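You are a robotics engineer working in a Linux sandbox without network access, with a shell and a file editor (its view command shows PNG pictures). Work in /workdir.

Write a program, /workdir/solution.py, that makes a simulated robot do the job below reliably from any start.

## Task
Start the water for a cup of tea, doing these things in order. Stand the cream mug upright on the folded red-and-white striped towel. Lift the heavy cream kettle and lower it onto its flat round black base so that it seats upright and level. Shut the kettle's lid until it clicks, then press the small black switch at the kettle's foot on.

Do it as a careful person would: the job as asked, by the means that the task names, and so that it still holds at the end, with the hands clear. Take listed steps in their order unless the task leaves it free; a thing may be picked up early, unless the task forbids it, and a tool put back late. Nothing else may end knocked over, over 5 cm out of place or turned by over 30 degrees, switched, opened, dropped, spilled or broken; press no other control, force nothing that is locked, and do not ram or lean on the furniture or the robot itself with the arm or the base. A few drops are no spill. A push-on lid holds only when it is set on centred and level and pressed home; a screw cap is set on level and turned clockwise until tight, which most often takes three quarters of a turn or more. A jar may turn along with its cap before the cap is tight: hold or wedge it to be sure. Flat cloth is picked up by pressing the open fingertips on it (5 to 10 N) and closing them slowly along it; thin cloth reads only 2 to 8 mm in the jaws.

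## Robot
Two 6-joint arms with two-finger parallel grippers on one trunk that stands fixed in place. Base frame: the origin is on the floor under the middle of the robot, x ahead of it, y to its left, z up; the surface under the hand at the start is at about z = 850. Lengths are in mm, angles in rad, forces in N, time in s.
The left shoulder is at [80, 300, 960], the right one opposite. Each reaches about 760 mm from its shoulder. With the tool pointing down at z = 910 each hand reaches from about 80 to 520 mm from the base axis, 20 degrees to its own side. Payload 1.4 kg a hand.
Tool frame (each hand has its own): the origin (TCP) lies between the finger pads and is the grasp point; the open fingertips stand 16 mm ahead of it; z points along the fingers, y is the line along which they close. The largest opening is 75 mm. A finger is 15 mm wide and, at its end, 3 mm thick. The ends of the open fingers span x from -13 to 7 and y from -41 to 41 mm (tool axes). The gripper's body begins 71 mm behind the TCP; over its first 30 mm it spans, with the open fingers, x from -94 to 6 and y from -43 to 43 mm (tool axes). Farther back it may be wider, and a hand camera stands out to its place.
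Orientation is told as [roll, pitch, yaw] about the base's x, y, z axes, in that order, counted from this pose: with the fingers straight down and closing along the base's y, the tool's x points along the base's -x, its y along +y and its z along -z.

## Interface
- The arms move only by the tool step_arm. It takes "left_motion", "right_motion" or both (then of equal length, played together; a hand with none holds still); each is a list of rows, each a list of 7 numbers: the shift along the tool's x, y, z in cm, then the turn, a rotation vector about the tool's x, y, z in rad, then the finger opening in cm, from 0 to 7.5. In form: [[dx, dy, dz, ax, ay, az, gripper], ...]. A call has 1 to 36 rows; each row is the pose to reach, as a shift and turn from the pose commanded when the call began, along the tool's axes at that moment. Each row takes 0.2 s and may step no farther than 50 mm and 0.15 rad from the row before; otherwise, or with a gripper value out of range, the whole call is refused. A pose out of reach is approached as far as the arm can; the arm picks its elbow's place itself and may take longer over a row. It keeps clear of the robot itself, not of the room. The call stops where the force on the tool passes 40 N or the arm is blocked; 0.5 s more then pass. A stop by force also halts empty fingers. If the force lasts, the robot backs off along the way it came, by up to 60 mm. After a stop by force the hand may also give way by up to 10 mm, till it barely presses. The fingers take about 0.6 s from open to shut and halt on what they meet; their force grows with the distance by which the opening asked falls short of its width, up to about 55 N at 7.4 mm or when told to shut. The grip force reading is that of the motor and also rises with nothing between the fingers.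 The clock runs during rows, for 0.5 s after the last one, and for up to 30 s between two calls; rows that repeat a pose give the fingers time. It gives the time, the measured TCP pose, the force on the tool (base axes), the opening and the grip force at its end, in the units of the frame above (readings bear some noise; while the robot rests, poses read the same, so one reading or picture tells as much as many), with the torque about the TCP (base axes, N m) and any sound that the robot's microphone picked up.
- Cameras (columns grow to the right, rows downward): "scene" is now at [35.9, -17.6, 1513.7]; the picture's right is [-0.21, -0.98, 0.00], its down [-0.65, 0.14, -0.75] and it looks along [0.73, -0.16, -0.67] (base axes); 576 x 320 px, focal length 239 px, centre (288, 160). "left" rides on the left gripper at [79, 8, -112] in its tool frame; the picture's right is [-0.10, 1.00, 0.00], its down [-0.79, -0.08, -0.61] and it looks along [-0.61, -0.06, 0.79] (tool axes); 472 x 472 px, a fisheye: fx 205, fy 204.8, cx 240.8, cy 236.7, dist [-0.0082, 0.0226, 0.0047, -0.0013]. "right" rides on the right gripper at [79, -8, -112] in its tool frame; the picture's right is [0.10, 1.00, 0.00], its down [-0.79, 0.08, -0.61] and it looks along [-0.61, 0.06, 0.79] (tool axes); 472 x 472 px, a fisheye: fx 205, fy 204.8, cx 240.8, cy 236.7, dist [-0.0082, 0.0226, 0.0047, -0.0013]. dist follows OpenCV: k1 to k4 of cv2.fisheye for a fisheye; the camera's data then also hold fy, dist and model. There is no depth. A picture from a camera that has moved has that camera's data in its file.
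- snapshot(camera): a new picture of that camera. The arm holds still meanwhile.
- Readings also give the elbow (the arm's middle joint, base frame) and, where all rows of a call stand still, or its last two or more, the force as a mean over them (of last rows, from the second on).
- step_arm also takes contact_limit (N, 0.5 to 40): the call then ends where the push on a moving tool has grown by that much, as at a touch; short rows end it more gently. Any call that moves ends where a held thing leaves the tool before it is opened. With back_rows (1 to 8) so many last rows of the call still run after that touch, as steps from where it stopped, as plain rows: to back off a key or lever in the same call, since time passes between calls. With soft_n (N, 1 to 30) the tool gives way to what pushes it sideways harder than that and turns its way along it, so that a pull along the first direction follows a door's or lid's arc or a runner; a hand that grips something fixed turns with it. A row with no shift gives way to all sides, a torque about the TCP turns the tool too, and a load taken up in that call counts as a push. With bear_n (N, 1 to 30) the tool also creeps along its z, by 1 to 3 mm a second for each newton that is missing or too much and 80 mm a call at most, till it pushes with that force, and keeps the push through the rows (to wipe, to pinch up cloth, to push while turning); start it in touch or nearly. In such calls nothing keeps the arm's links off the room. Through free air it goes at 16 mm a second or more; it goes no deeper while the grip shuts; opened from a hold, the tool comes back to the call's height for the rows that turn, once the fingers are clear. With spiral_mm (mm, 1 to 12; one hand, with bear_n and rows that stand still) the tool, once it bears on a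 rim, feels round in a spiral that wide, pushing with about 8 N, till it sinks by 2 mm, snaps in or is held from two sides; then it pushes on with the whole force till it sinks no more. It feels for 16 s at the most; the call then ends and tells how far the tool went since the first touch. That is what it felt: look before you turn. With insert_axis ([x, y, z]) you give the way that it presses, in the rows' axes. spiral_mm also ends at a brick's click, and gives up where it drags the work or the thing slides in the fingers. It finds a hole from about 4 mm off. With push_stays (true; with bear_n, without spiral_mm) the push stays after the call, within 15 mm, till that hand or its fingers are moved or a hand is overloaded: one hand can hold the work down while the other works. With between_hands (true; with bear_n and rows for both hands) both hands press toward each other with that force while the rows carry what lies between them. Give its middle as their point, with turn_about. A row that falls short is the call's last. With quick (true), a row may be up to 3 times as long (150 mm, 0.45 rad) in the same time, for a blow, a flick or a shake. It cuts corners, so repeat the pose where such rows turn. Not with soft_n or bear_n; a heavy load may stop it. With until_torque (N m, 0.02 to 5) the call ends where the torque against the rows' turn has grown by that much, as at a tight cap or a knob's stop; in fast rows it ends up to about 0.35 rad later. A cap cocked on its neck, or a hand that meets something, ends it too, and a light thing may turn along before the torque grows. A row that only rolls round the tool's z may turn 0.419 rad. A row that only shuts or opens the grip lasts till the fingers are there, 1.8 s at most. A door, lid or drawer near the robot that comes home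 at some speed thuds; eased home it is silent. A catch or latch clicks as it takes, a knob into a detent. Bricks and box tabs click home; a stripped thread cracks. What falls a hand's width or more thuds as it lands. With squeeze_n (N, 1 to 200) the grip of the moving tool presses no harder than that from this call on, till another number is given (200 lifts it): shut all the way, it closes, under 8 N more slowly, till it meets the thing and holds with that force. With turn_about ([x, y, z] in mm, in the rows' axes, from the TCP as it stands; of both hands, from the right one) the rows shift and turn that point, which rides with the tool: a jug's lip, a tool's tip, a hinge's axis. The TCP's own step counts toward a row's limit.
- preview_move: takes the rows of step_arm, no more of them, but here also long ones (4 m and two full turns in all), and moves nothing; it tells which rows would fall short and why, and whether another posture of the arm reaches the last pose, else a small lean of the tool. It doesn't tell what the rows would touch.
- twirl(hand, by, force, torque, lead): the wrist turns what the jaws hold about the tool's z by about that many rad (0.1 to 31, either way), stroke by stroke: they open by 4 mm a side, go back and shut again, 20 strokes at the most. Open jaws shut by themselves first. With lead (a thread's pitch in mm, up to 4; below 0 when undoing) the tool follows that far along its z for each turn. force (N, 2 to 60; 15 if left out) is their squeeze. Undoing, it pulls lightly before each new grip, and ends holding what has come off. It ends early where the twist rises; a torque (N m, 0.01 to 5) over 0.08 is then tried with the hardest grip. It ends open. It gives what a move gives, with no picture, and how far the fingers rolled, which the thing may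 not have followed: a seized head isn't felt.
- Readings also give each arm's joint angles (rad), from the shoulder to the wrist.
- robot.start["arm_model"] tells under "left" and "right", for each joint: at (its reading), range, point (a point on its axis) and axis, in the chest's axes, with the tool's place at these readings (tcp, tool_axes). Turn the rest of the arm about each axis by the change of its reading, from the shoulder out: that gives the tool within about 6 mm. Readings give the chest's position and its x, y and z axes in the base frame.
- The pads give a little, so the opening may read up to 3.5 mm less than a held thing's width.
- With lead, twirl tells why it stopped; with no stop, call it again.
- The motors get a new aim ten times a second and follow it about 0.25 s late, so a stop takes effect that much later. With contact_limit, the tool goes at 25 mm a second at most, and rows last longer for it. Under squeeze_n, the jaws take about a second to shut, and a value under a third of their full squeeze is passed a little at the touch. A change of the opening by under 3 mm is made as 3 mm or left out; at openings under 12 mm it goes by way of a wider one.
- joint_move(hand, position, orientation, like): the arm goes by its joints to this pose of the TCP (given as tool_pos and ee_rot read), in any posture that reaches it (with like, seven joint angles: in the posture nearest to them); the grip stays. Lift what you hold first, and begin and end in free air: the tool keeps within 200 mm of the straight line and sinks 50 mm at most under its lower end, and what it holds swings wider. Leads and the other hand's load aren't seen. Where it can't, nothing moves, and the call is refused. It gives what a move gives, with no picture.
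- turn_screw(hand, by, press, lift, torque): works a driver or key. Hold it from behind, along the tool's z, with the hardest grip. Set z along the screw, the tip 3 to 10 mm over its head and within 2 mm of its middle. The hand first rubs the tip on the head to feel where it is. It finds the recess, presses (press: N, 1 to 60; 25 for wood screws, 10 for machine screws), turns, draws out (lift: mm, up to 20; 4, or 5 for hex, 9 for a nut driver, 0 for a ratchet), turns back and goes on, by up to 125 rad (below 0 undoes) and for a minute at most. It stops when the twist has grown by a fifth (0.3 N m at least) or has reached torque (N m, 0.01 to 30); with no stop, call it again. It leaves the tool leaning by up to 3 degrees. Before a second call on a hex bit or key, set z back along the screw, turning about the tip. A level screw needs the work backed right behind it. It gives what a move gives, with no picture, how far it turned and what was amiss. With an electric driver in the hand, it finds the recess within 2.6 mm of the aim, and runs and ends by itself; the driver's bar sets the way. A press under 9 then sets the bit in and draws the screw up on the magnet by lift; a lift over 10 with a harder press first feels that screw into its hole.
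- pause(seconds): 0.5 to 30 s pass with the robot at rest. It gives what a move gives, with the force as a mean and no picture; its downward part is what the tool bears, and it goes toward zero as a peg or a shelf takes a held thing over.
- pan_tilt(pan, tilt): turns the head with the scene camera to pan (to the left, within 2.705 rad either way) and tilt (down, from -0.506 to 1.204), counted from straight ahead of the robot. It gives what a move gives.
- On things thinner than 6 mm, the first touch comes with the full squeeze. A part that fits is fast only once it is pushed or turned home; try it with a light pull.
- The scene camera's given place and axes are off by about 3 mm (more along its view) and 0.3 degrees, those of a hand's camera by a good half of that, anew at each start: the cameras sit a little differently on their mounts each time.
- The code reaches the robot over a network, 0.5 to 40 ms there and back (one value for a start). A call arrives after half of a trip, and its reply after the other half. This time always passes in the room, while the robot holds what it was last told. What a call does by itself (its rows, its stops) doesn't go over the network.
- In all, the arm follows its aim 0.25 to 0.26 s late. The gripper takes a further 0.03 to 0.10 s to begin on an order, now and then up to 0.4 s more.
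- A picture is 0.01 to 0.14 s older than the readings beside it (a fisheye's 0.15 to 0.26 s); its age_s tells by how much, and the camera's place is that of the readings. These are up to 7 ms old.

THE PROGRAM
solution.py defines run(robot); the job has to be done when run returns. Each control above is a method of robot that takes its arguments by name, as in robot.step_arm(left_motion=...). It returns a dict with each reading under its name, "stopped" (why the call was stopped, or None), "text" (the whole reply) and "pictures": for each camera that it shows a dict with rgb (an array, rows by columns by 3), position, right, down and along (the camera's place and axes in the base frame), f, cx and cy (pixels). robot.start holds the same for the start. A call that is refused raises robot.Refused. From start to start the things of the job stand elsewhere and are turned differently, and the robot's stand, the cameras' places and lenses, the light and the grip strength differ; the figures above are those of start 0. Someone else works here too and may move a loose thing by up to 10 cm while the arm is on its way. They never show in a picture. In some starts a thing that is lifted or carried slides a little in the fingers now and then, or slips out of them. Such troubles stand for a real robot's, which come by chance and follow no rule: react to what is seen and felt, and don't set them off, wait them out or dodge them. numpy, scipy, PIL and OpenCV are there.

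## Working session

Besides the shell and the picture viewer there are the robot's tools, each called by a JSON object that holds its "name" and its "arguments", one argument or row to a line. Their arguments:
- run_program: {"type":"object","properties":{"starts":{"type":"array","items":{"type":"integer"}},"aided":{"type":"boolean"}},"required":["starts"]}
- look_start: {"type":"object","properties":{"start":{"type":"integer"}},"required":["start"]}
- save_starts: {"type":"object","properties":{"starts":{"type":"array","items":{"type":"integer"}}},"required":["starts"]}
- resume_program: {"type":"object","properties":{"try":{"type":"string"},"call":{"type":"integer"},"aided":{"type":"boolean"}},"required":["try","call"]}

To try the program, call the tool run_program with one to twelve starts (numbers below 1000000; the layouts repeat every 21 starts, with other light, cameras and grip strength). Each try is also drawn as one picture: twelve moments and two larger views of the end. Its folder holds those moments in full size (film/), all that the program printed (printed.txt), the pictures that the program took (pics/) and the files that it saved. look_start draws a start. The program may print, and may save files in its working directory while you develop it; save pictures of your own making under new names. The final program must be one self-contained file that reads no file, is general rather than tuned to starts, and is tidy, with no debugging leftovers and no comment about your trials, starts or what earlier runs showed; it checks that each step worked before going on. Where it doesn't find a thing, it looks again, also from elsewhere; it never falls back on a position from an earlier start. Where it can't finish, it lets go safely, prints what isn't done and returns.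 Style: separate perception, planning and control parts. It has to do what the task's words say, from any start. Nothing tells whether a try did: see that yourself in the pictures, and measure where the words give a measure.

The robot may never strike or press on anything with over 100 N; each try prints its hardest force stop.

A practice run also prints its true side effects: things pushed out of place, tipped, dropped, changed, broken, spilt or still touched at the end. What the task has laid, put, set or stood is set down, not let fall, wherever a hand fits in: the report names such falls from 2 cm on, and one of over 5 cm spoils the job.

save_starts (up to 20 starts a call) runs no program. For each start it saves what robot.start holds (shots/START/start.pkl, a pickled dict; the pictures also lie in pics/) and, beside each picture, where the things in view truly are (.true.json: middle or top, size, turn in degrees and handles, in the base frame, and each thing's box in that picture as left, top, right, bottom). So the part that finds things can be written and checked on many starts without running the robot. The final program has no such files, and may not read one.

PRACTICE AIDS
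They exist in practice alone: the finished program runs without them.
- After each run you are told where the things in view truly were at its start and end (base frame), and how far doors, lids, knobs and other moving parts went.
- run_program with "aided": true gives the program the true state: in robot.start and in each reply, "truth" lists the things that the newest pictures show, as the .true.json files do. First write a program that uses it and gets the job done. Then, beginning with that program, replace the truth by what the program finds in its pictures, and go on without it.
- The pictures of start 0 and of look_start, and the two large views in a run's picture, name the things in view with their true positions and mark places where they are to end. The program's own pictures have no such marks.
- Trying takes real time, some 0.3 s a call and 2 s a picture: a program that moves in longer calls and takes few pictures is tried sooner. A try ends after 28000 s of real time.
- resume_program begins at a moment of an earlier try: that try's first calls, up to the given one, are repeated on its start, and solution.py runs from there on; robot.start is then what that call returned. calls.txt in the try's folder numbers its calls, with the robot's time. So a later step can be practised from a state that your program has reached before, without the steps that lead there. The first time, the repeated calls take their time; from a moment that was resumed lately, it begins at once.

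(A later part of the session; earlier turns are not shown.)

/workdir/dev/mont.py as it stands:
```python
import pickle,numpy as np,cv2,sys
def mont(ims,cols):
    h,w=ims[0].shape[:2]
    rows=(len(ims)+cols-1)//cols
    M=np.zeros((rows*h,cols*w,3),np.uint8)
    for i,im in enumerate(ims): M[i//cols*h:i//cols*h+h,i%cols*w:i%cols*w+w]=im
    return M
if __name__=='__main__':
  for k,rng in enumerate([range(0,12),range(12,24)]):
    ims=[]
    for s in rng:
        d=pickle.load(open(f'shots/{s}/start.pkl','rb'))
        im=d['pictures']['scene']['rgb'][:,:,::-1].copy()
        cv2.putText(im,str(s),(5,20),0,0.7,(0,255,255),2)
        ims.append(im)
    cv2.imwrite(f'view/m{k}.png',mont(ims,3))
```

View /workdir/view/m0.png

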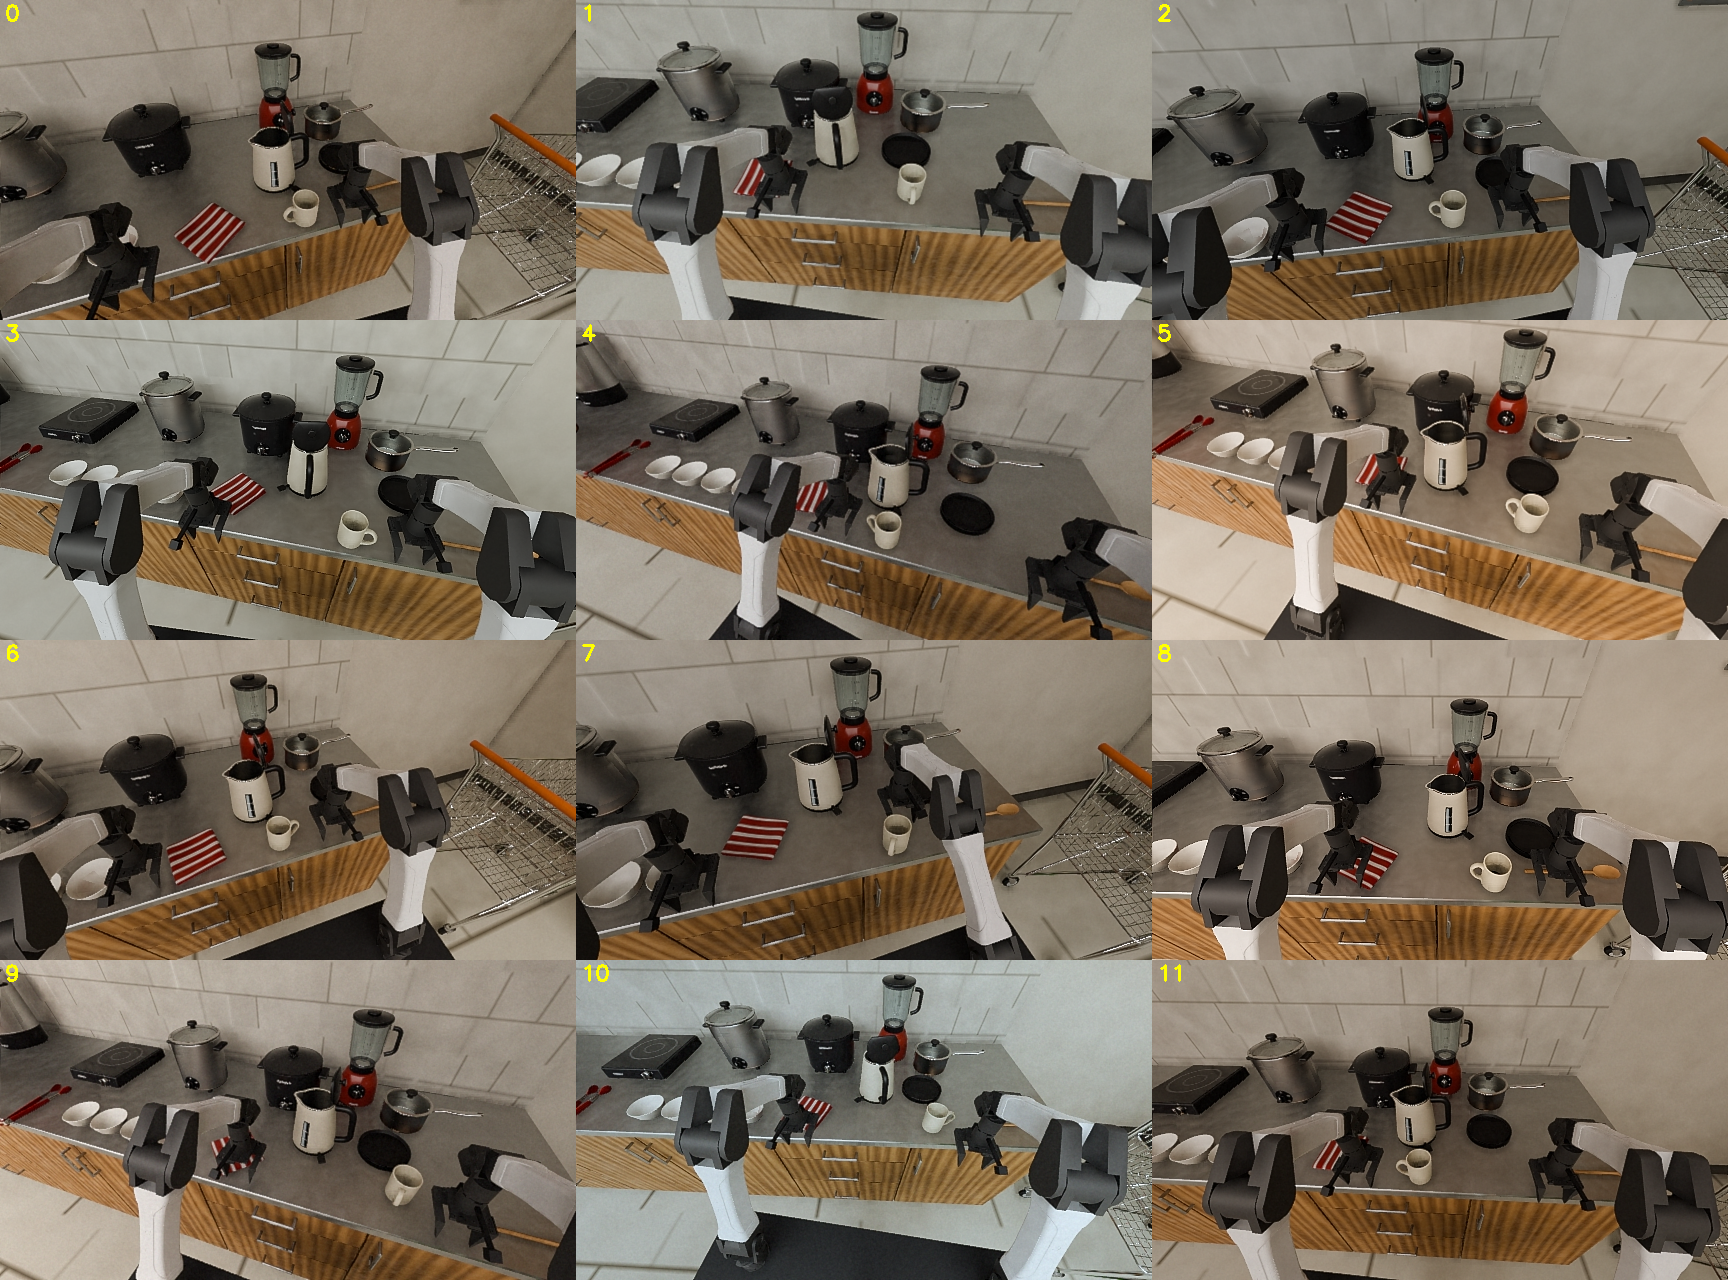

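View /workdir/view/m1.png

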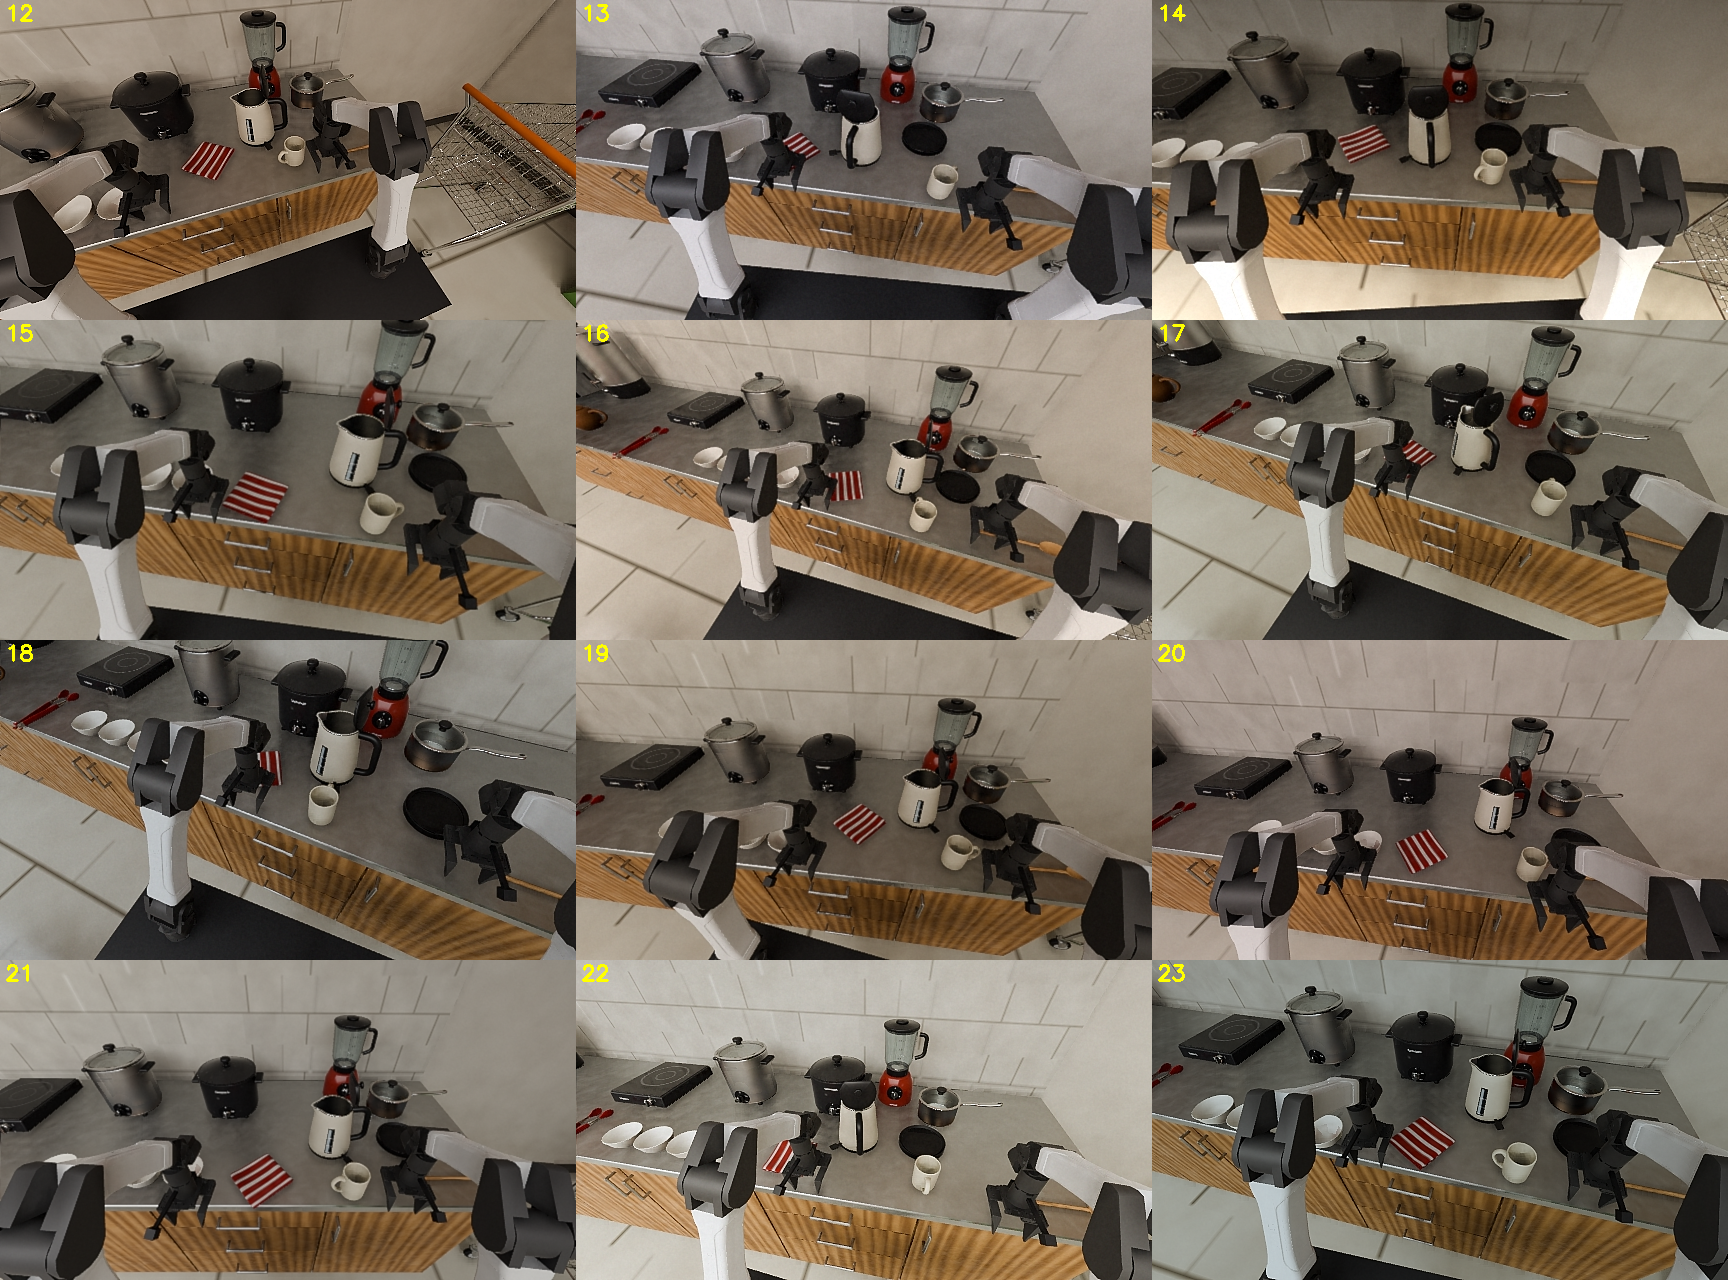

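```bash
cd /workdir; cat > dev/kin.py <<'E'
import numpy as np
from scipy.spatial.transform import Rotation as Rot
R0=np.diag([-1.,1.,-1.])
def rpy2R(rpy): return Rot.from_euler('xyz',rpy).as_matrix()@R0
def R2rpy(R): return Rot.from_matrix(R@R0.T).as_euler('xyz')
class Arm:
    def __init__(s,start,side):
        m=start['arm_model'][side]; s.side=side
        s.idx=[0,1,3,4,5,6]
        s.q0=np.array(m['at'])[s.idx]; s.lim=np.array(m['range'])[s.idx]
        c=np.array(start['chest position'])
        s.pt=np.array(m['point'])[s.idx]+c; s.ax=np.array(m['axis'])[s.idx]; s.ax/=np.linalg.norm(s.ax,axis=1)[:,None]
        s.tcp=np.array(m['tcp'])+c; s.R=Rot.from_matrix(np.array(m['tool_axes']).T).as_matrix()
    def fk(s,q):
        R=np.eye(3);t=np.zeros(3);P=[];A=[]
        for i in range(6):
            P.append(R@s.pt[i]+t);A.append(R@s.ax[i])
            Ri=Rot.from_rotvec(s.ax[i]*(q[i]-s.q0[i])).as_matrix()
            t=t+R@(s.pt[i]-Ri@s.pt[i]);R=R@Ri
        return R@s.tcp+t,R@s.R,np.array(P),np.array(A)
    def ik(s,p,R,q=None,it=60):
        q=s.q0.copy() if q is None else np.array(q,float)
        for _ in range(it):
            pc,Rc,P,A=s.fk(q)
            e=np.r_[p-pc,200*Rot.from_matrix(R@Rc.T).as_rotvec()]
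            if np.linalg.norm(e)<0.05:break
            J=np.r_[np.cross(A,pc-P).T,200*A.T]
            dq=np.linalg.solve(J.T@J+100*np.eye(6),J.T@e)
            dq*=min(1,0.4/np.abs(dq).max())
            q=np.clip(q+dq,s.lim[:,0],s.lim[:,1])
        return q,np.linalg.norm(e)
def aim(head,tilt,roll=0.):
    """head: heading of the fingers, tilt from straight down, roll about the tool z (degrees)"""
    h,t,r=np.radians([head,tilt,roll])
    return Rot.from_euler('z',h).as_matrix()@Rot.from_euler('y',-t).as_matrix()@R0@Rot.from_euler('z',r).as_matrix()
E
cat > dev/base.py <<'E'
import json,cv2,time
class Bot:
    def __init__(s,robot):
        s.r=robot; s.last=robot.start
        s.arm={h:Arm(robot.start,h) for h in('left','right')} if 'arm_model' in robot.start else None
        s.cmd={h:s.meas(h) for h in('left','right')}
        s.w={h:robot.start[h+'_width']/10 for h in('left','right')}
        for h in s.w: s.w[h]=min(7.5,max(0,s.w[h]))
    def meas(s,h): return np.array(s.last[h+'_tool_pos']),rpy2R(s.last[h+'_ee_rot'])
    def show(s,h,tag=''):
        d=s.last;p,R=s.meas(h);cp,cR=s.cmd[h]
        print(f"{tag} t={d['time_s']} {h} p={p} err={np.round(p-cp,1)} rerr={np.round(np.degrees(Rot.from_matrix(R@cR.T).as_rotvec()),1)} F={d[h+'_contact_force']} T={d[h+'_ft_torque']} w={d[h+'_width']} g={d[h+'_gripper_force']} q={d[h+'_joint angles']} stop={d['stopped']} pics={list(d.get('pictures',{}))} snd={d.get('sound')}")
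    def move(s,h,p=None,R=None,w=None,v=30,av=0.12,hold=0,tag='',**kw):
        p0,Rs=s.cmd[h]
        p=p0 if p is None else np.array(p,float); R=Rs if R is None else R
        if w is not None: s.w[h]=w
        dp=Rs.T@(p-p0); rv=Rot.from_matrix(Rs.T@R).as_rotvec()
        n=int(max(1,np.ceil(np.linalg.norm(dp)/v),np.ceil(np.linalg.norm(rv)/av)))
        n=min(n,36-hold)
        rows=[[*map(float,dp*k/n/10),*map(float,rv*k/n),float(s.w[h])] for k in range(1,n+1)]
        rows+=[rows[-1]]*hold
        s.last=s.r.step_arm(**{h+'_motion':rows},**kw)
        s.cmd[h]=(p,R)
        s.show(h,tag)
        if s.last['stopped']: print(s.last['text'])
        return s.last
def things(d):
    T={}
    tr=d['truth']
    for t in (tr['things'] if isinstance(tr,dict) else tr):
        n=t['name']
        if n=='kettle base' and 'top' in t: n='basetop'
        T.setdefault(n,t)
    return T
def u(deg): return np.array([np.cos(np.radians(deg)),np.sin(np.radians(deg)),0.])
Z=np.array([0,0,1.])
E
cat > dev/e1.py <<'E'
def run(robot):
    b=Bot(robot)
    print(robot.start.keys()); print(str(robot.start['truth'])[:600])
    T=things(robot.start)
    k=T['kettle'];c=np.array(k['centre'])-31.5*u(k['yaw']);c[2]=850
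    b.move('right',[397,-300,1000],tag='up')
    print(b.last['text']); print(b.last.keys())
    b.move('right',[400,-300,1100],aim(0,60),tag='tilt')
    b.move('right',[500,-300,1080],aim(40,90),tag='look')
    robot.snapshot(camera='right')
    b.move('right',[540,-230,1000],aim(30,80),tag='look')
    robot.snapshot(camera='right')
    b.move('right',[560,-200,1150],aim(30,80),tag='look')
    robot.snapshot(camera='right')
    b.move('right',[620,-350,1050],aim(60,80),tag='look')
    r=robot.snapshot(camera='right')
    print(r['text'],r.keys())
    r=robot.snapshot(camera='scene')
    r=robot.preview_move(right_motion=[[0,0,30,0,0,0,7.5]])
    print(r)
E
cat dev/kin.py dev/base.py dev/e1.py > solution.py
```

```text
(no output)
```

{"name": "run_program", "arguments": {
  "starts": [0],
  "aided": true
}}

```text
start 0: the program ran to its end; ended at 11 s after 12 calls; force stops 0; side effects: none; picture: runs/004_start0/film.png
truly, at the start (base frame, mm): mug middle [463.0, -151.0, 897.0], turned 106.0 degrees; folded tea towel middle [487.0, 132.0, 858.0], turned -137.0 degrees; kettle middle [669.0, -136.0, 948.0], turned -85.0 degrees; kettle base top [712.0, -389.0, 867.0], turned -175.0 degrees; kettle lid middle [672.0, -157.0, 1106.0], turned to 81.9 degrees (shut 0.0, open 82.0); kettle switch middle [575.0, -167.0, 872.0], turned to -0.0 degrees (shut 0.0, open 14.0); tasting bowl middle [467.0, 381.0, 878.0], turned 5.0 degrees; tasting bowl middle [456.0, 521.0, 878.0], turned 5.0 degrees; wooden spoon middle [540.0, -518.0, 858.0], turned -85.0 degrees; tasting counter fifth bay top drawer middle [547.0, 214.0, 706.0], slid to -0.0 (shut 0.0, open 336.0); kettle base middle [712.0, -389.0, 861.0], turned 95.0 degrees; tasting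 bowl middle [444.0, 660.0, 878.0], turned 5.0 degrees; tasting counter sixth door middle [460.0, -388.0, 461.0], turned to 0.0 degrees (shut 0.0, open 92.0); rice cooker heat dial middle [755.0, 322.0, 902.0], turned to 210.0 degrees (shut 210.0, open 0.0)
truly, at the end (base frame, mm): mug middle [463.0, -151.0, 897.0], turned 106.0 degrees; folded tea towel middle [487.0, 132.0, 858.0], turned -137.0 degrees; kettle middle [669.0, -136.0, 948.0], turned -85.0 degrees; kettle base top [712.0, -389.0, 867.0], turned -175.0 degrees; kettle lid middle [672.0, -157.0, 1106.0], turned to 81.9 degrees (shut 0.0, open 82.0); kettle switch middle [575.0, -167.0, 872.0], turned to -0.0 degrees (shut 0.0, open 14.0); tasting bowl middle [467.0, 381.0, 878.0], turned 5.0 degrees; kettle base middle [712.0, -389.0, 861.0], turned 95.0 degrees; tasting bowl middle [456.0, 521.0, 878.0], turned 5.0 degrees; wooden spoon middle [540.0, -518.0, 858.0], turned -85.0 degrees; tasting counter fifth bay top drawer middle [547.0, 214.0, 706.0], slid to -0.0 (shut 0.0, open 336.0); saucepan lid middle [930.0, -381.0, 965.0], turned -85.0 degrees; saucepan middle [937.0, -464.0, 899.0], turned -85.0 degrees; blender speed dial middle [921.0, -184.0, 935.0], turned to 0.0 degrees (shut 0.0, open 120.0); tasting bowl middle [444.0, 660.0, 878.0], turned 5.0 degrees; blender jug middle [1016.0, -201.0, 1103.0], turned -85.0 degrees
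truly, parts that move: kettle lid turns from 0 (shut) to 82 (open) degrees: 81.9 at the start, 81.9 to 81.9 on the way, 81.9 at the end; kettle switch turns from 0 (shut) to 14 (open) degrees: -0 at the start, -0 to -0 on the way, -0 at the end; tasting counter fifth bay top drawer slides from 0 (shut) to 336 (open) mm: -0 at the start, -0 to -0 on the way, -0 at the end; tasting counter sixth door turns from 0 (shut) to 92 (open) degrees: 0 at the start, 0 to 0 on the way, 0 at the end; rice cooker heat dial turns from 210 (shut) to 0 (open) degrees: 210 at the start, 210 to 210 on the way, 210 at the end; blender speed dial turns from 0 (shut) to 120 (open) degrees: 0 at the start, 0 to 0 on the way, 0 at the end
yaw': -137.0, 'tilt': 0, 'foot_top_z': [849.0, 867.0]}, {'name': 'kettle', 'centre': [669.0, -136.0, 948.0], 'size': [219.0, 156.0, 196.0], 'yaw': -85.0, 'tilt': 0, 'foot_top_z': [850.0, 1046.0], 'handles': [[677.0, -229.0, 963.0]]}, {'name': 'kettle base', 'top': [712.0, -389.0, 867.0], 'size': [20.0, 20.0], 'yaw': -175.0}, {'name': 'kettle lid', 'centre': [672.0, -157.0, 1106.0], 'handles': [[673.0, -178.0, 1126.0]], 'moves': 'turns', 'axis': [1.0, 0.08, 0.0], 'pivot': [672.0, -166.0, 1049.0], 'now': 81.9, 'shut_open': [0.0, 82.0]}, {'name': 'kettle switch', 'centre': [575.0, -167.0, 872.0], 'handles': [[571.0, -170.0, 876.0]], 'moves': 'turns', 'axis': [0.57, -0.82, 0.0], 'pivot': [607.0, -145.0, 872.0], 'now': -0.0, 'shut_open': [0.0, 14.0]}, {'name': 'tasting bowl', 'centre': [467.0, 381.0, 878.0], 'size': [124.0, 118.0, 56.0], 'yaw': 5.0, 'tilt': 0, 'foot_top_z': [850.0, 906.0]}, {'name': 'kettle base', 'centre': [712.0, -389.0, 861.0], 'size': [179.0, 179.0, 23.0], 'yaw': 95.0, 'tilt': 0, 'foot_top_z': [850.0, 873.0]}, {'name': 'tasting bowl', 'centre':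 [456.0, 521.0, 878.0], 'size': [124.0, 118.0, 56.0], 'yaw': 5.0, 'tilt': 0, 'foot_top_z': [850.0, 906.0]}, {'name': 'wooden spoon', 'centre': [540.0, -518.0, 858.0], 'size': [299.0, 48.0, 16.0], 'yaw': -85.0, 'tilt': 0, 'foot_top_z': [850.0, 866.0], 'handles': [[535.0, -459.0, 856.0]]}, {'name': 'tasting counter fifth bay top drawer', 'centre': [547.0, 214.0, 706.0], 'handles': [[366.0, 199.0, 730.0]], 'moves': 'slides', 'axis': [-1.0, -0.08, 0.0], 'now': -0.0, 'shut_open': [0.0, 336.0]}, {'name': 'saucepan lid', 'centre': [930.0, -381.0, 965.0], 'size': [180.0, 180.0, 58.0], 'yaw': -85.0, 'tilt': 0, 'foot_top_z': [936.0, 995.0], 'handles': [[930.0, -381.0, 988.0]]}, {'name': 'saucepan', 'centre': [937.0, -464.0, 899.0], 'size': [344.0, 178.0, 97.0], 'yaw': -85.0, 'tilt': 0, 'foot_top_z': [850.0, 947.0], 'handles': [[946.0, -573.0, 935.0]]}, {'name': 'blender speed dial', 'centre': [921.0, -184.0, 935.0], 'handles': [[922.0, -184.0, 935.0]], 'moves': 'turns', 'axis': [0.99, 0.08, -0.06], 'pivot': [933.0, -183.0, 934.0], 'now': 0.0, 'shut_open': [0.0, 120.0]}, {'name': 'tasting bowl', 'centre': [444.0, 660.0, 878.0], 'size': [124.0, 118.0, 56.0], 'yaw': 5.0, 'tilt': 0, 'foot_top_z': [850.0, 906.0]}, {'name': 'blender jug', 'centre': [1016.0, -201.0, 1103.0], 'size': [190.0, 136.0, 205.0], 'yaw': -85.0, 'tilt': 0, 'foot_top_z': [1000.0, 1205.0], 'handles': [[1022.0, -284.0, 1127.0]]}], 'pictures': {}}
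```

```bash
cd /workdir; ls -R runs/004_start0; cut -c1-900 runs/004_start0/printed.txt; cat runs/004_start0/calls.txt | cut -c1-200
```

```text
runs/004_start0:
calls.txt
film
film.png
pics
printed.txt
solution.py

runs/004_start0/film:
00_0s.png
01_0s.png
02_6s.png
03_6s.png
04_6s.png
05_6s.png
06_11s.png
07_11s.png
08_11s.png
09_11s.png
10_11s.png
11_11s.png

runs/004_start0/pics:
000_left.json
000_left.png
000_right.json
000_right.png
000_scene.json
000_scene.png
005_right.json
005_right.png
007_right.json
007_right.png
009_right.json
009_right.png
011_right.json
011_right.png
012_scene.json
012_scene.png
dict_keys(['stopped', 'text', 'time_s', 'left_tool_pos', 'left_ee_rot', 'left_contact_force', 'left_ft_torque', 'left_width', 'left_gripper_force', 'left_joint angles', 'left_elbow', 'right_tool_pos', 'right_ee_rot', 'right_contact_force', 'right_ft_torque', 'right_width', 'right_gripper_force', 'right_joint angles', 'right_elbow', 'chest position', 'chest axes', 'head pan, tilt', 'truth', 'pictures', 'arm_model'])
[{'name': 'mug', 'centre': [463.0, -151.0, 897.0], 'size': [116.0, 78.0, 95.0], 'yaw': 106.0, 'tilt': 0, 'foot_top_z': [850.0, 945.0], 'handles': [[448.0, -100.0, 905.0]]}, {'name': 'folded tea towel', 'centre': [487.0, 132.0, 858.0], 'size': [158.0, 164.0, 17.0], 'yaw': -137.0, 'tilt': 0, 'foot_top_z': [849.0, 867.0]}, {'name': 'kettle', 'centre': [669.0, -136.0, 948.0], 'size': [219.0, 156.0, 196.0], 'yaw': -85.0, 'tilt': 0, 'foot_top_z': [850.0, 1046.0], 'handles': [[677.0, -229.0, 963.0]]}, {'name': 'kettle base', 'top': [712.0, -389.0, 867.0], 'size': [20.0, 20.0], 'yaw': -175.0}, {'name'
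up t=1.4 right p=[ 396.4 -300.6  996. ] err=[-0.6 -0.6 -4. ] rerr=[0.  0.3 0. ] F=[-4.3, -0.5, -2.0] T=[-0.01, -0.01, 0.03] w=75.0 g=0.0 q=[-0.005, 0.438, 0.0, 1.227, 1.482, 1.566, -0.003] stop=None pics=[] snd=None
time_s: 1.4
left_tool_pos: [307.3, 299.7, 885.2]
left_ee_rot: [0.005, -0.009, -0.01]
left_contact_force: [0.2, -0.4, 0.7]
left_ft_torque: [-0.01, 0.0, 0.05]
left_width: 75.0
left_gripper_force: 0.0
left_joint angles: [0.005, 0.136, 0.0, 2.063, 0.934, 1.576, -0.003]
left_elbow: [116.0, 300.1, 1221.9]
right_tool_pos: [396.4, -300.6, 996.0]
right_ee_rot: [0.005, 0.004, -0.002]
right_contact_force: [-4.3, -0.5, -2.0]
right_ft_torque: [-0.01, -0.01, 0.03]
right_width: 75.0
right_gripper_force: 0.0
right_joint angles: [-0.005, 0.438, 0.0, 1.227, 1.482, 1.566, -0.003]
right_elbow: [192.1, -301.1, 1199.1]
right joints allow a turn about the tool's z of: [2.094, -2.094]
chest position: [-0.2, 0.2, 960.1]
chest axes: [[1.0, 0.0, 0.0], [0.0, 1.0, 0.0], [0.0, 0.0, 1.0]]
head pan, tilt: [-0.211, 0.73]
dict_keys(['stopped', 'text', 'time_s', 'left_tool_pos', 'left_ee_rot', 'left_contact_force', 'left_ft_torque', 'left_width', 'left_gripper_force', 'left_joint angles', 'left_elbow', 'right_tool_pos', 'right_ee_rot', 'right_contact_force', 'right_ft_torque', 'right_width', 'right_gripper_force', 'right_joint angles', 'right_elbow', "right joints allow a turn about the tool's z of", 'chest position', 'chest axes', 'head pan, tilt', 'truth', 'pictures'])
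tilt t=3.7 right p=[ 399.6 -300.6 1101.4] err=[-0.4 -0.6  1.4] rerr=[-0.2  0.3 -0.2] F=[3.9, -0.1, 4.3] T=[-0.06, 0.07, -0.01] w=75.0 g=0.1 q=[0.0, -0.431, 0.0, 1.998, 0.534, 1.574, -0.002] stop=None pics=[] snd=None
look t=5.8 right p=[ 497.9 -298.6 1075.8] err=[-2.1  1.4 -4.2] rerr=[-0.1  0.8 -0. ] F=[-2.6, 1.8, -0.8] T=[0.01, 0.06, -0.04] w=75.0 g=0.0 q=[-0.326, 0.012, 0.0, 2.208, -0.627, 0.545, -0.012] stop=None pics=[] snd=None
look t=7.1 right p=[ 538.  -230.9 1003.3] err=[-2.  -0.9  3.3] rerr=[ 0.3 -0.4  0.2] F=[-5.7, -0.4, 0.5] T=[0.08, -0.02, 0.01] w=75.0 g=0.0 q=[-0.028, 0.136, 0.0, 2.232, -0.602, 1.026, -0.101] stop=None pics=[] snd=None
look t=8.9 right p=[ 558.8 -201.2 1148. ] err=[-1.2 -1.2 -2. ] rerr=[-0.2 -0.4  0.1] F=[-3.9, -0.8, -3.4] T=[-0.04, -0.17, 0.08] w=75.0 g=0.1 q=[0.056, 0.073, 0.0, 1.696, -0.009, 1.108, -0.093] stop=None pics=[] snd=None
look t=10.8 right p=[ 620.8 -349.3 1049.9] err=[ 0.8  0.7 -0.1] rerr=[-0.4 -0.  -0.1] F=[-1.4, 2.5, -0.8] T=[-0.07, 0.05, -0.09] w=75.0 g=0.0 q=[-0.365, 0.85, 0.0, 0.785, 0.775, 0.241, -0.829] stop=None pics=[] snd=None
taken dict_keys(['stopped', 'text', 'taken', 'truth', 'pictures'])
{'stopped': None, 'text': 'right hand would fall short: row 1 (row 1: the arm is stretched; short by 90.0 mm and 0.0 rad; no clear posture reaches the last pose from here)', 'right hand would fall short': 'row 1 (row 1: the arm is stretched; short by 90.0 mm and 0.0 rad; no clear posture reaches the last pose from here)', 'truth': [{'name': 'mug', 'centre': [463.0, -151.0, 897.0], 'size': [116.0, 78.0, 95.0], 'yaw': 106.0, 'tilt': 0, 'foot_top_z': [850.0, 945.0], 'handles': [[448.0, -100.0, 905.0]]}, {'name': 'folded tea towel', 'centre': [487.0, 132.0, 858.0], 'size': [158.0, 164.0, 17.0], 'yaw': -137.0, 'tilt': 0, 'foot_top_z':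 [849.0, 867.0]}, {'name': 'kettle', 'centre': [669.0, -136.0, 948.0], 'size': [219.0, 156.0, 196.0], 'yaw': -85.0, 'tilt': 0, 'foot_top_z': [850.0, 1046.0], 'handles': [[677.0, -229.0, 963.0]]}, {'name': 'kettle base', 'top': [712.0, -389.0, 867.0], 'size': [20.
1 1.4 s step_arm
2 3.7 s step_arm
3 5.8 s step_arm
4 5.8 s snapshot
5 7.1 s step_arm
6 7.1 s snapshot
7 8.9 s step_arm
8 8.9 s snapshot
9 10.8 s step_arm
10 10.8 s snapshot
11 10.8 s snapshot
12 10.8 s preview_move
```

View /workdir/runs/004_start0/film.png

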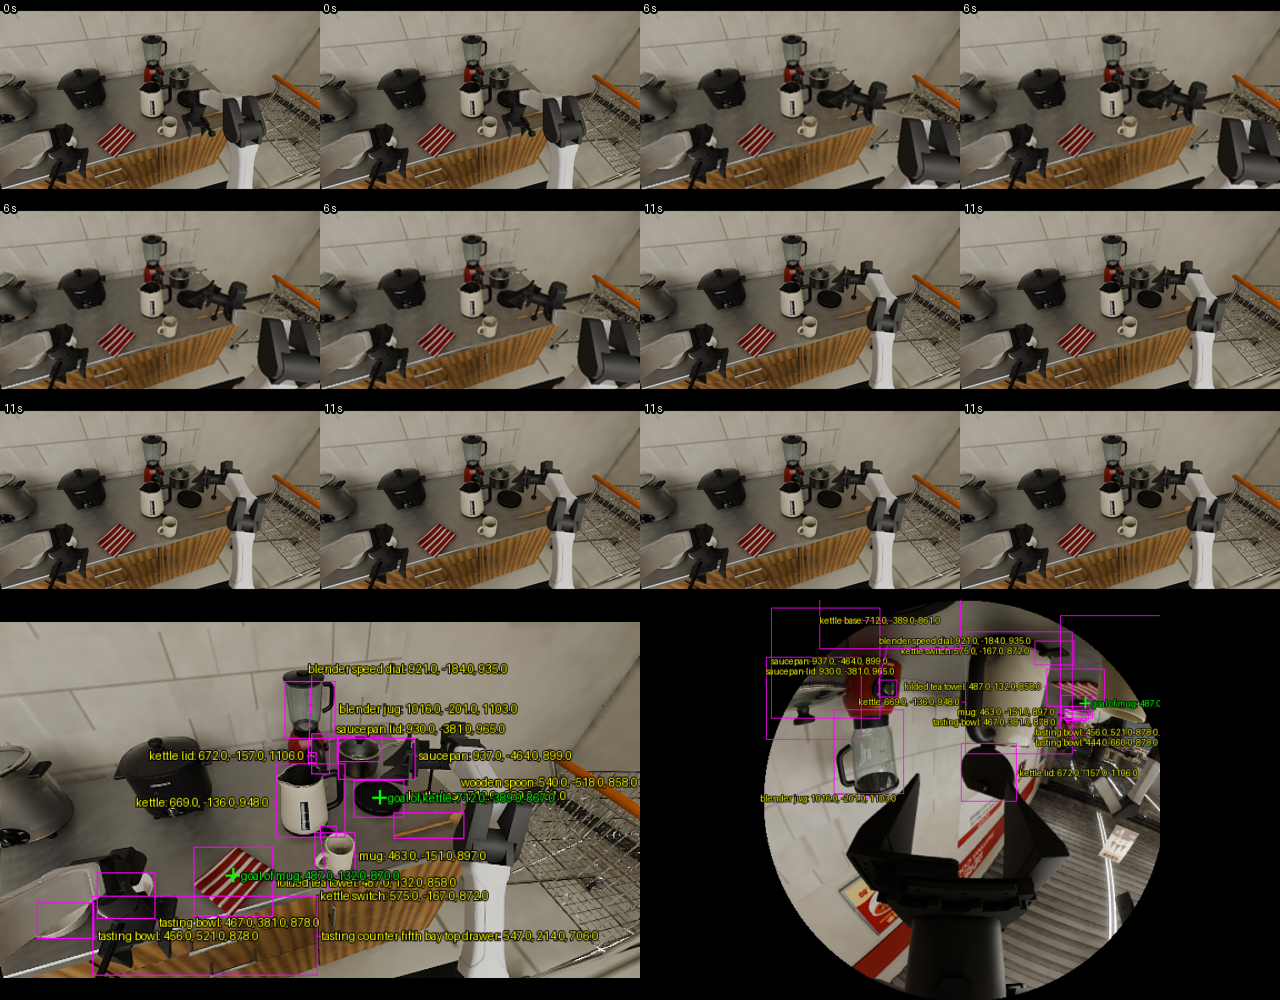

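```bash
cd /workdir; cat > dev/v.py <<'E'
import sys,cv2,numpy as np,glob
sys.path.insert(0,'dev')
from mont import mont
# usage: v.py scale cols files...
sc=float(sys.argv[1]);cols=int(sys.argv[2]);ims=[]
for f in sys.argv[3:]:
    im=cv2.imread(f)
    if im.shape[0]==im.shape[1]: im=im[::-1,::-1]
    im=(255*(im/255.)**0.7).astype(np.uint8)
    im=cv2.resize(im,None,fx=sc,fy=sc,interpolation=cv2.INTER_CUBIC)
    cv2.putText(im,f.split('/')[-1][:-4],(5,15),0,0.5,(0,255,255),1)
    ims.append(im)
H=max(i.shape[0] for i in ims);W=max(i.shape[1] for i in ims)
ims=[np.pad(i,((0,H-i.shape[0]),(0,W-i.shape[1]),(0,0))) for i in ims]
cv2.imwrite('view/v.png',mont(ims,cols))
E
python3 dev/v.py 1.6 2 runs/004_start0/pics/0{05,07,09,11}_right.png
```

```text
(no output)
```

View /workdir/view/v.png

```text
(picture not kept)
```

```bash
cd /workdir; cat > dev/e2.py <<'E'
def run(robot):
    b=Bot(robot)
    def snap(c):
        robot.snapshot(camera=c)
    b.move('right',[397,-300,1000],tag='up')
    b.move('left',[307,300,1000],tag='up')
    b.move('right',[480,-330,1080],aim(0,45),tag='tilt')
    b.move('right',[640,-389,1000],aim(0,35),tag='base');snap('right')
    b.move('right',[660,-389,940],aim(0,35),tag='base');snap('right')
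    b.move('right',[600,-389,940],aim(0,60),tag='base');snap('right')
    b.move('right',[600,-330,960],aim(30,60),tag='k');snap('right')
    b.move('right',[600,-270,1060],aim(30,55),tag='k');snap('right')
    b.move('right',[560,-200,1130],aim(20,50),tag='k');snap('right')
    b.move('right',[600,-160,1150],aim(15,50),tag='k');snap('right')
    b.move('right',[460,-160,1050],aim(15,25),tag='mug');snap('right')
    b.move('right',[420,-170,990],aim(15,25),tag='mug');snap('right')
    b.move('right',[380,-250,1000],aim(15,45),tag='mug');snap('right')
    b.move('right',[250,-400,1050],aim(-40,30),tag='away')
    b.move('left',[400,200,1050],aim(-30,40),tag='l');snap('left')
    b.move('left',[480,0,1020],aim(-35,60),tag='l');snap('left')
    b.move('left',[560,-40,1000],aim(-35,65),tag='l');snap('left')
    b.move('left',[560,-40,1130],aim(-35,65),tag='l');snap('left')
    b.move('left',[250,400,1050],aim(40,30),tag='away')
    robot.pan_tilt(pan=0.,tilt=0.8);snap('scene')
E
cat dev/kin.py dev/base.py dev/e2.py > solution.py
```

```text
(no output)
```

{"name": "run_program", "arguments": {
  "starts": [0],
  "aided": true
}}

```text
start 0: the program ran to its end; ended at 34 s after 35 calls; force stops 0; side effects: none; picture: runs/005_start0/film.png
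truly, at the start (base frame, mm): mug middle [463.0, -151.0, 897.0], turned 106.0 degrees; folded tea towel middle [487.0, 132.0, 858.0], turned -137.0 degrees; kettle middle [669.0, -136.0, 948.0], turned -85.0 degrees; kettle base top [712.0, -389.0, 867.0], turned -175.0 degrees; kettle lid middle [672.0, -157.0, 1106.0], turned to 81.9 degrees (shut 0.0, open 82.0); kettle switch middle [575.0, -167.0, 872.0], turned to -0.0 degrees (shut 0.0, open 14.0); tasting bowl middle [467.0, 381.0, 878.0], turned 5.0 degrees; tasting bowl middle [456.0, 521.0, 878.0], turned 5.0 degrees; wooden spoon middle [540.0, -518.0, 858.0], turned -85.0 degrees; tasting counter fifth bay top drawer middle [547.0, 214.0, 706.0], slid to -0.0 (shut 0.0, open 336.0); kettle base middle [712.0, -389.0, 861.0], turned 95.0 degrees; tasting bowl middle [444.0, 660.0, 878.0], turned 5.0 degrees; tasting counter sixth door middle [460.0, -388.0, 461.0], turned to 0.0 degrees (shut 0.0, open 92.0); rice cooker heat dial middle [755.0, 322.0, 902.0], turned to 210.0 degrees (shut 210.0, open 0.0)
truly, at the end (base frame, mm): mug middle [463.0, -151.0, 897.0], turned 106.0 degrees; folded tea towel middle [487.0, 132.0, 858.0], turned -137.0 degrees; kettle middle [669.0, -136.0, 948.0], turned -85.0 degrees; kettle base top [712.0, -389.0, 867.0], turned -175.0 degrees; kettle lid middle [672.0, -157.0, 1106.0], turned to 81.9 degrees (shut 0.0, open 82.0); kettle switch middle [575.0, -167.0, 872.0], turned to -0.0 degrees (shut 0.0, open 14.0); tasting bowl middle [467.0, 381.0, 878.0], turned 5.0 degrees; tasting bowl middle [456.0, 521.0, 878.0], turned 5.0 degrees; wooden spoon middle [540.0, -518.0, 858.0], turned -85.0 degrees
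truly, parts that move: kettle lid turns from 0 (shut) to 82 (open) degrees: 81.9 at the start, 81.9 to 81.9 on the way, 81.9 at the end; kettle switch turns from 0 (shut) to 14 (open) degrees: -0 at the start, -0 to -0 on the way, -0 at the end; tasting counter fifth bay top drawer slides from 0 (shut) to 336 (open) mm: -0 at the start, -0 to -0 on the way, -0 at the end; tasting counter sixth door turns from 0 (shut) to 92 (open) degrees: 0 at the start, 0 to 0 on the way, 0 at the end; rice cooker heat dial turns from 210 (shut) to 0 (open) degrees: 210 at the start, 210 to 210 on the way, 210 at the end; blender speed dial turns from 0 (shut) to 120 (open) degrees: 0 at the start, 0 to 0 on the way, 0 at the end
[-0.01, -0.11, 0.11] w=75.0 g=0.0 q=[-0.047, 0.361, 0.0, 1.304, 0.579, 1.108, -0.358] stop=None pics=[] snd=None
k t=13.5 right p=[ 537.1 -194.  1142.6] err=[-22.9   6.   12.6] rerr=[ 0.1 -2.   0.4] F=[-3.4, -1.7, -3.8] T=[0.02, -0.12, 0.04] w=75.0 g=0.1 q=[0.185, 0.323, 0.0, 1.012, 0.908, 1.443, -0.113] stop=None pics=[] snd=None
k t=14.4 right p=[ 570.8 -161.  1155.4] err=[-29.2  -1.    5.4] rerr=[-0.  -1.5  1.2] F=[-3.5, -1.8, -3.1] T=[0.06, -0.11, 0.01] w=75.0 g=0.0 q=[0.264, 0.702, 0.0, 0.326, 1.216, 1.56, -0.017] stop=None pics=[] snd=None
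mug t=16.2 right p=[ 434.5 -161.  1051.6] err=[-25.5  -1.    1.6] rerr=[ 0.1 -1.3  0.8] F=[8.1, 2.1, 4.9] T=[0.02, 0.05, 0.01] w=75.0 g=0.1 q=[0.365, 0.272, 0.0, 1.25, 1.164, 1.613, 0.077] stop=None pics=[] snd=None
mug t=17.3 right p=[ 393.3 -172.   991.1] err=[-26.7  -2.    1.1] rerr=[ 0.2 -0.8  1. ] F=[6.4, 1.5, 3.0] T=[-0.01, 0.08, -0.01] w=75.0 g=0.2 q=[0.377, 0.075, 0.0, 1.721, 0.895, 1.614, 0.087] stop=None pics=[] snd=None
mug t=18.5 right p=[ 353.6 -252.7 1001.9] err=[-26.4  -2.7   1.9] rerr=[-0.4 -1.   0.7] F=[3.3, 0.4, 2.7] T=[-0.02, 0.09, -0.06] w=75.0 g=0.0 q=[0.119, -0.456, 0.0, 2.251, 0.548, 1.47, -0.117] stop=None pics=[] snd=None
away t=20.8 right p=[ 225.1 -404.5 1045.3] err=[-24.9  -4.5  -4.7] rerr=[ 0.  -1.2  1.4] F=[-2.8, 1.0, -6.4] T=[-0.01, -0.06, 0.06] w=75.0 g=0.2 q=[-0.545, -0.578, 0.0, 2.011, 1.171, 1.625, 0.119] stop=None pics=[] snd=None
l t=23.0 left p=[ 401.   201.7 1048.7] err=[ 1.   1.7 -1.3] rerr=[0.1 0.2 0.7] F=[0.5, 0.0, -0.5] T=[0.03, -0.06, 0.09] w=75.0 g=0.0 q=[0.222, -0.115, 0.0, 1.766, 0.819, 1.388, -0.225] stop=None pics=[] snd=None
l t=25.1 left p=[ 475.6    2.4 1020.1] err=[-4.4  2.4  0.1] rerr=[ 0.4  0.2 -0.1] F=[-5.4, 4.6, -2.0] T=[0.01, 0.04, -0.06] w=75.0 g=0.1 q=[0.625, 0.216, 0.0, 1.747, 0.138, 1.585, 0.003] stop=None pics=[] snd=None
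l t=26.5 left p=[ 556.5  -38.6 1002.2] err=[-3.5  1.4  2.2] rerr=[0.2 0.1 0.1] F=[-6.0, 4.4, -2.4] T=[0.01, -0.01, 0.04] w=75.0 g=0.1 q=[0.597, 0.532, 0.0, 1.452, 0.026, 1.56, -0.007] stop=None pics=[] snd=None
l t=28.0 left p=[ 558.8  -39.5 1133.4] err=[-1.2  0.5  3.4] rerr=[-0.2 -0.5  0. ] F=[-9.4, 6.1, -6.8] T=[-0.06, -0.08, -0.06] w=75.0 g=0.0 q=[0.595, 0.602, 0.0, 0.822, 0.576, 1.559, -0.009] stop=None pics=[] snd=None
away t=32.4 left p=[ 253.1  400.3 1052.4] err=[3.1 0.3 2.4] rerr=[ 0.4 -0.4 -0.2] F=[-0.8, 0.6, -0.1] T=[-0.02, -0.05, -0.1] w=75.0 g=0.1 q=[-0.419, -0.475, 0.0, 1.93, 1.169, 1.71, 0.237] stop=None pics=[] snd=None
```

```bash
cd /workdir; ls runs/005_start0/pics | grep png | tr '\n' ' '; python3 dev/v.py 1.25 3 $(ls runs/005_start0/pics/*right.png | tail -n +2) $(ls runs/005_start0/pics/*left.png | tail -n 3); head -9 runs/005_start0/printed.txt | cut -c1-200
```

```text
000_left.png 000_right.png 000_scene.png 006_right.png 008_right.png 010_right.png 012_right.png 015_right.png 017_right.png 019_right.png 021_right.png 024_right.png 026_right.png 030_left.png 032_left.png 034_left.png 036_left.png 041_scene.png up t=1.4 right p=[ 395.9 -300.5  995.8] err=[-1.1 -0.5 -4.2] rerr=[0.  0.5 0. ] F=[-6.9, -0.8, -3.0] T=[-0.02, -0.02, 0.06] w=75.0 g=0.0 q=[-0.003, 0.438, 0.0, 1.227, 1.484, 1.566, -0.003] stop=None p
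up t=2.7 left p=[306.9 299.6 994.9] err=[-0.1 -0.4 -5.1] rerr=[0.  0.8 0.1] F=[-2.9, -0.2, -2.5] T=[-0.01, -0.06, -0.03] w=75.0 g=0.1 q=[0.005, 0.077, 0.0, 1.686, 1.384, 1.576, -0.003] stop=None pics=
tilt t=4.6 right p=[ 480.9 -330.7 1077.2] err=[ 0.9 -0.7 -2.8] rerr=[ 0.1  0.8 -0.2] F=[4.4, 0.2, 2.7] T=[-0.08, 0.07, -0.04] w=75.0 g=0.2 q=[-0.091, 0.079, 0.0, 1.503, 0.791, 1.508, -0.063] stop=None
base t=6.8 right p=[ 620.4 -384.3 1012.9] err=[-19.6   4.7  12.9] rerr=[-0.1 -2.  -0.3] F=[-7.1, 0.5, -0.7] T=[0.01, -0.09, -0.02] w=75.0 g=0.0 q=[-0.168, 0.96, 0.0, 0.356, 1.185, 1.477, -0.131] stop=
base t=7.9 right p=[ 638.8 -380.8  936.9] err=[-21.2   8.2  -3.1] rerr=[0.1 0.4 0.2] F=[12.5, -2.0, 2.2] T=[-0.03, 0.06, 0.05] w=75.0 g=0.1 q=[-0.155, 0.974, 0.0, 0.634, 0.937, 1.478, -0.129] stop=Non
base t=9.3 right p=[ 582.4 -381.3  941.2] err=[-17.6   7.7   1.2] rerr=[-0.1 -0.1  0.1] F=[7.4, -0.4, -0.4] T=[-0.03, 0.11, -0.02] w=75.0 g=0.0 q=[-0.201, 0.372, 0.0, 1.874, -0.143, 1.395, -0.103] sto
k t=10.8 right p=[ 580.9 -323.   973.5] err=[-19.1   7.   13.5] rerr=[-0.1 -1.8 -0.5] F=[1.0, 0.1, 0.1] T=[0.0, 0.04, -0.09] w=75.0 g=0.1 q=[-0.199, 0.377, 0.0, 1.719, 0.094, 0.963, -0.405] stop=None 
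k t=12.1 right p=[ 579.2 -263.7 1067.8] err=[-20.8   6.3   7.8] rerr=[-0.1 -1.3  0.4] F=[-2.0, -0.4, -2.5] T=[-0.01, -0.11, 0.11] w=75.0 g=0.0 q=[-0.047, 0.361, 0.0, 1.304, 0.579, 1.108, -0.358] stop=
k t=13.5 right p=[ 537.1 -194.  1142.6] err=[-22.9   6.   12.6] rerr=[ 0.1 -2.   0.4] F=[-3.4, -1.7, -3.8] T=[0.02, -0.12, 0.04] w=75.0 g=0.1 q=[0.185, 0.323, 0.0, 1.012, 0.908, 1.443, -0.113] stop=No
```

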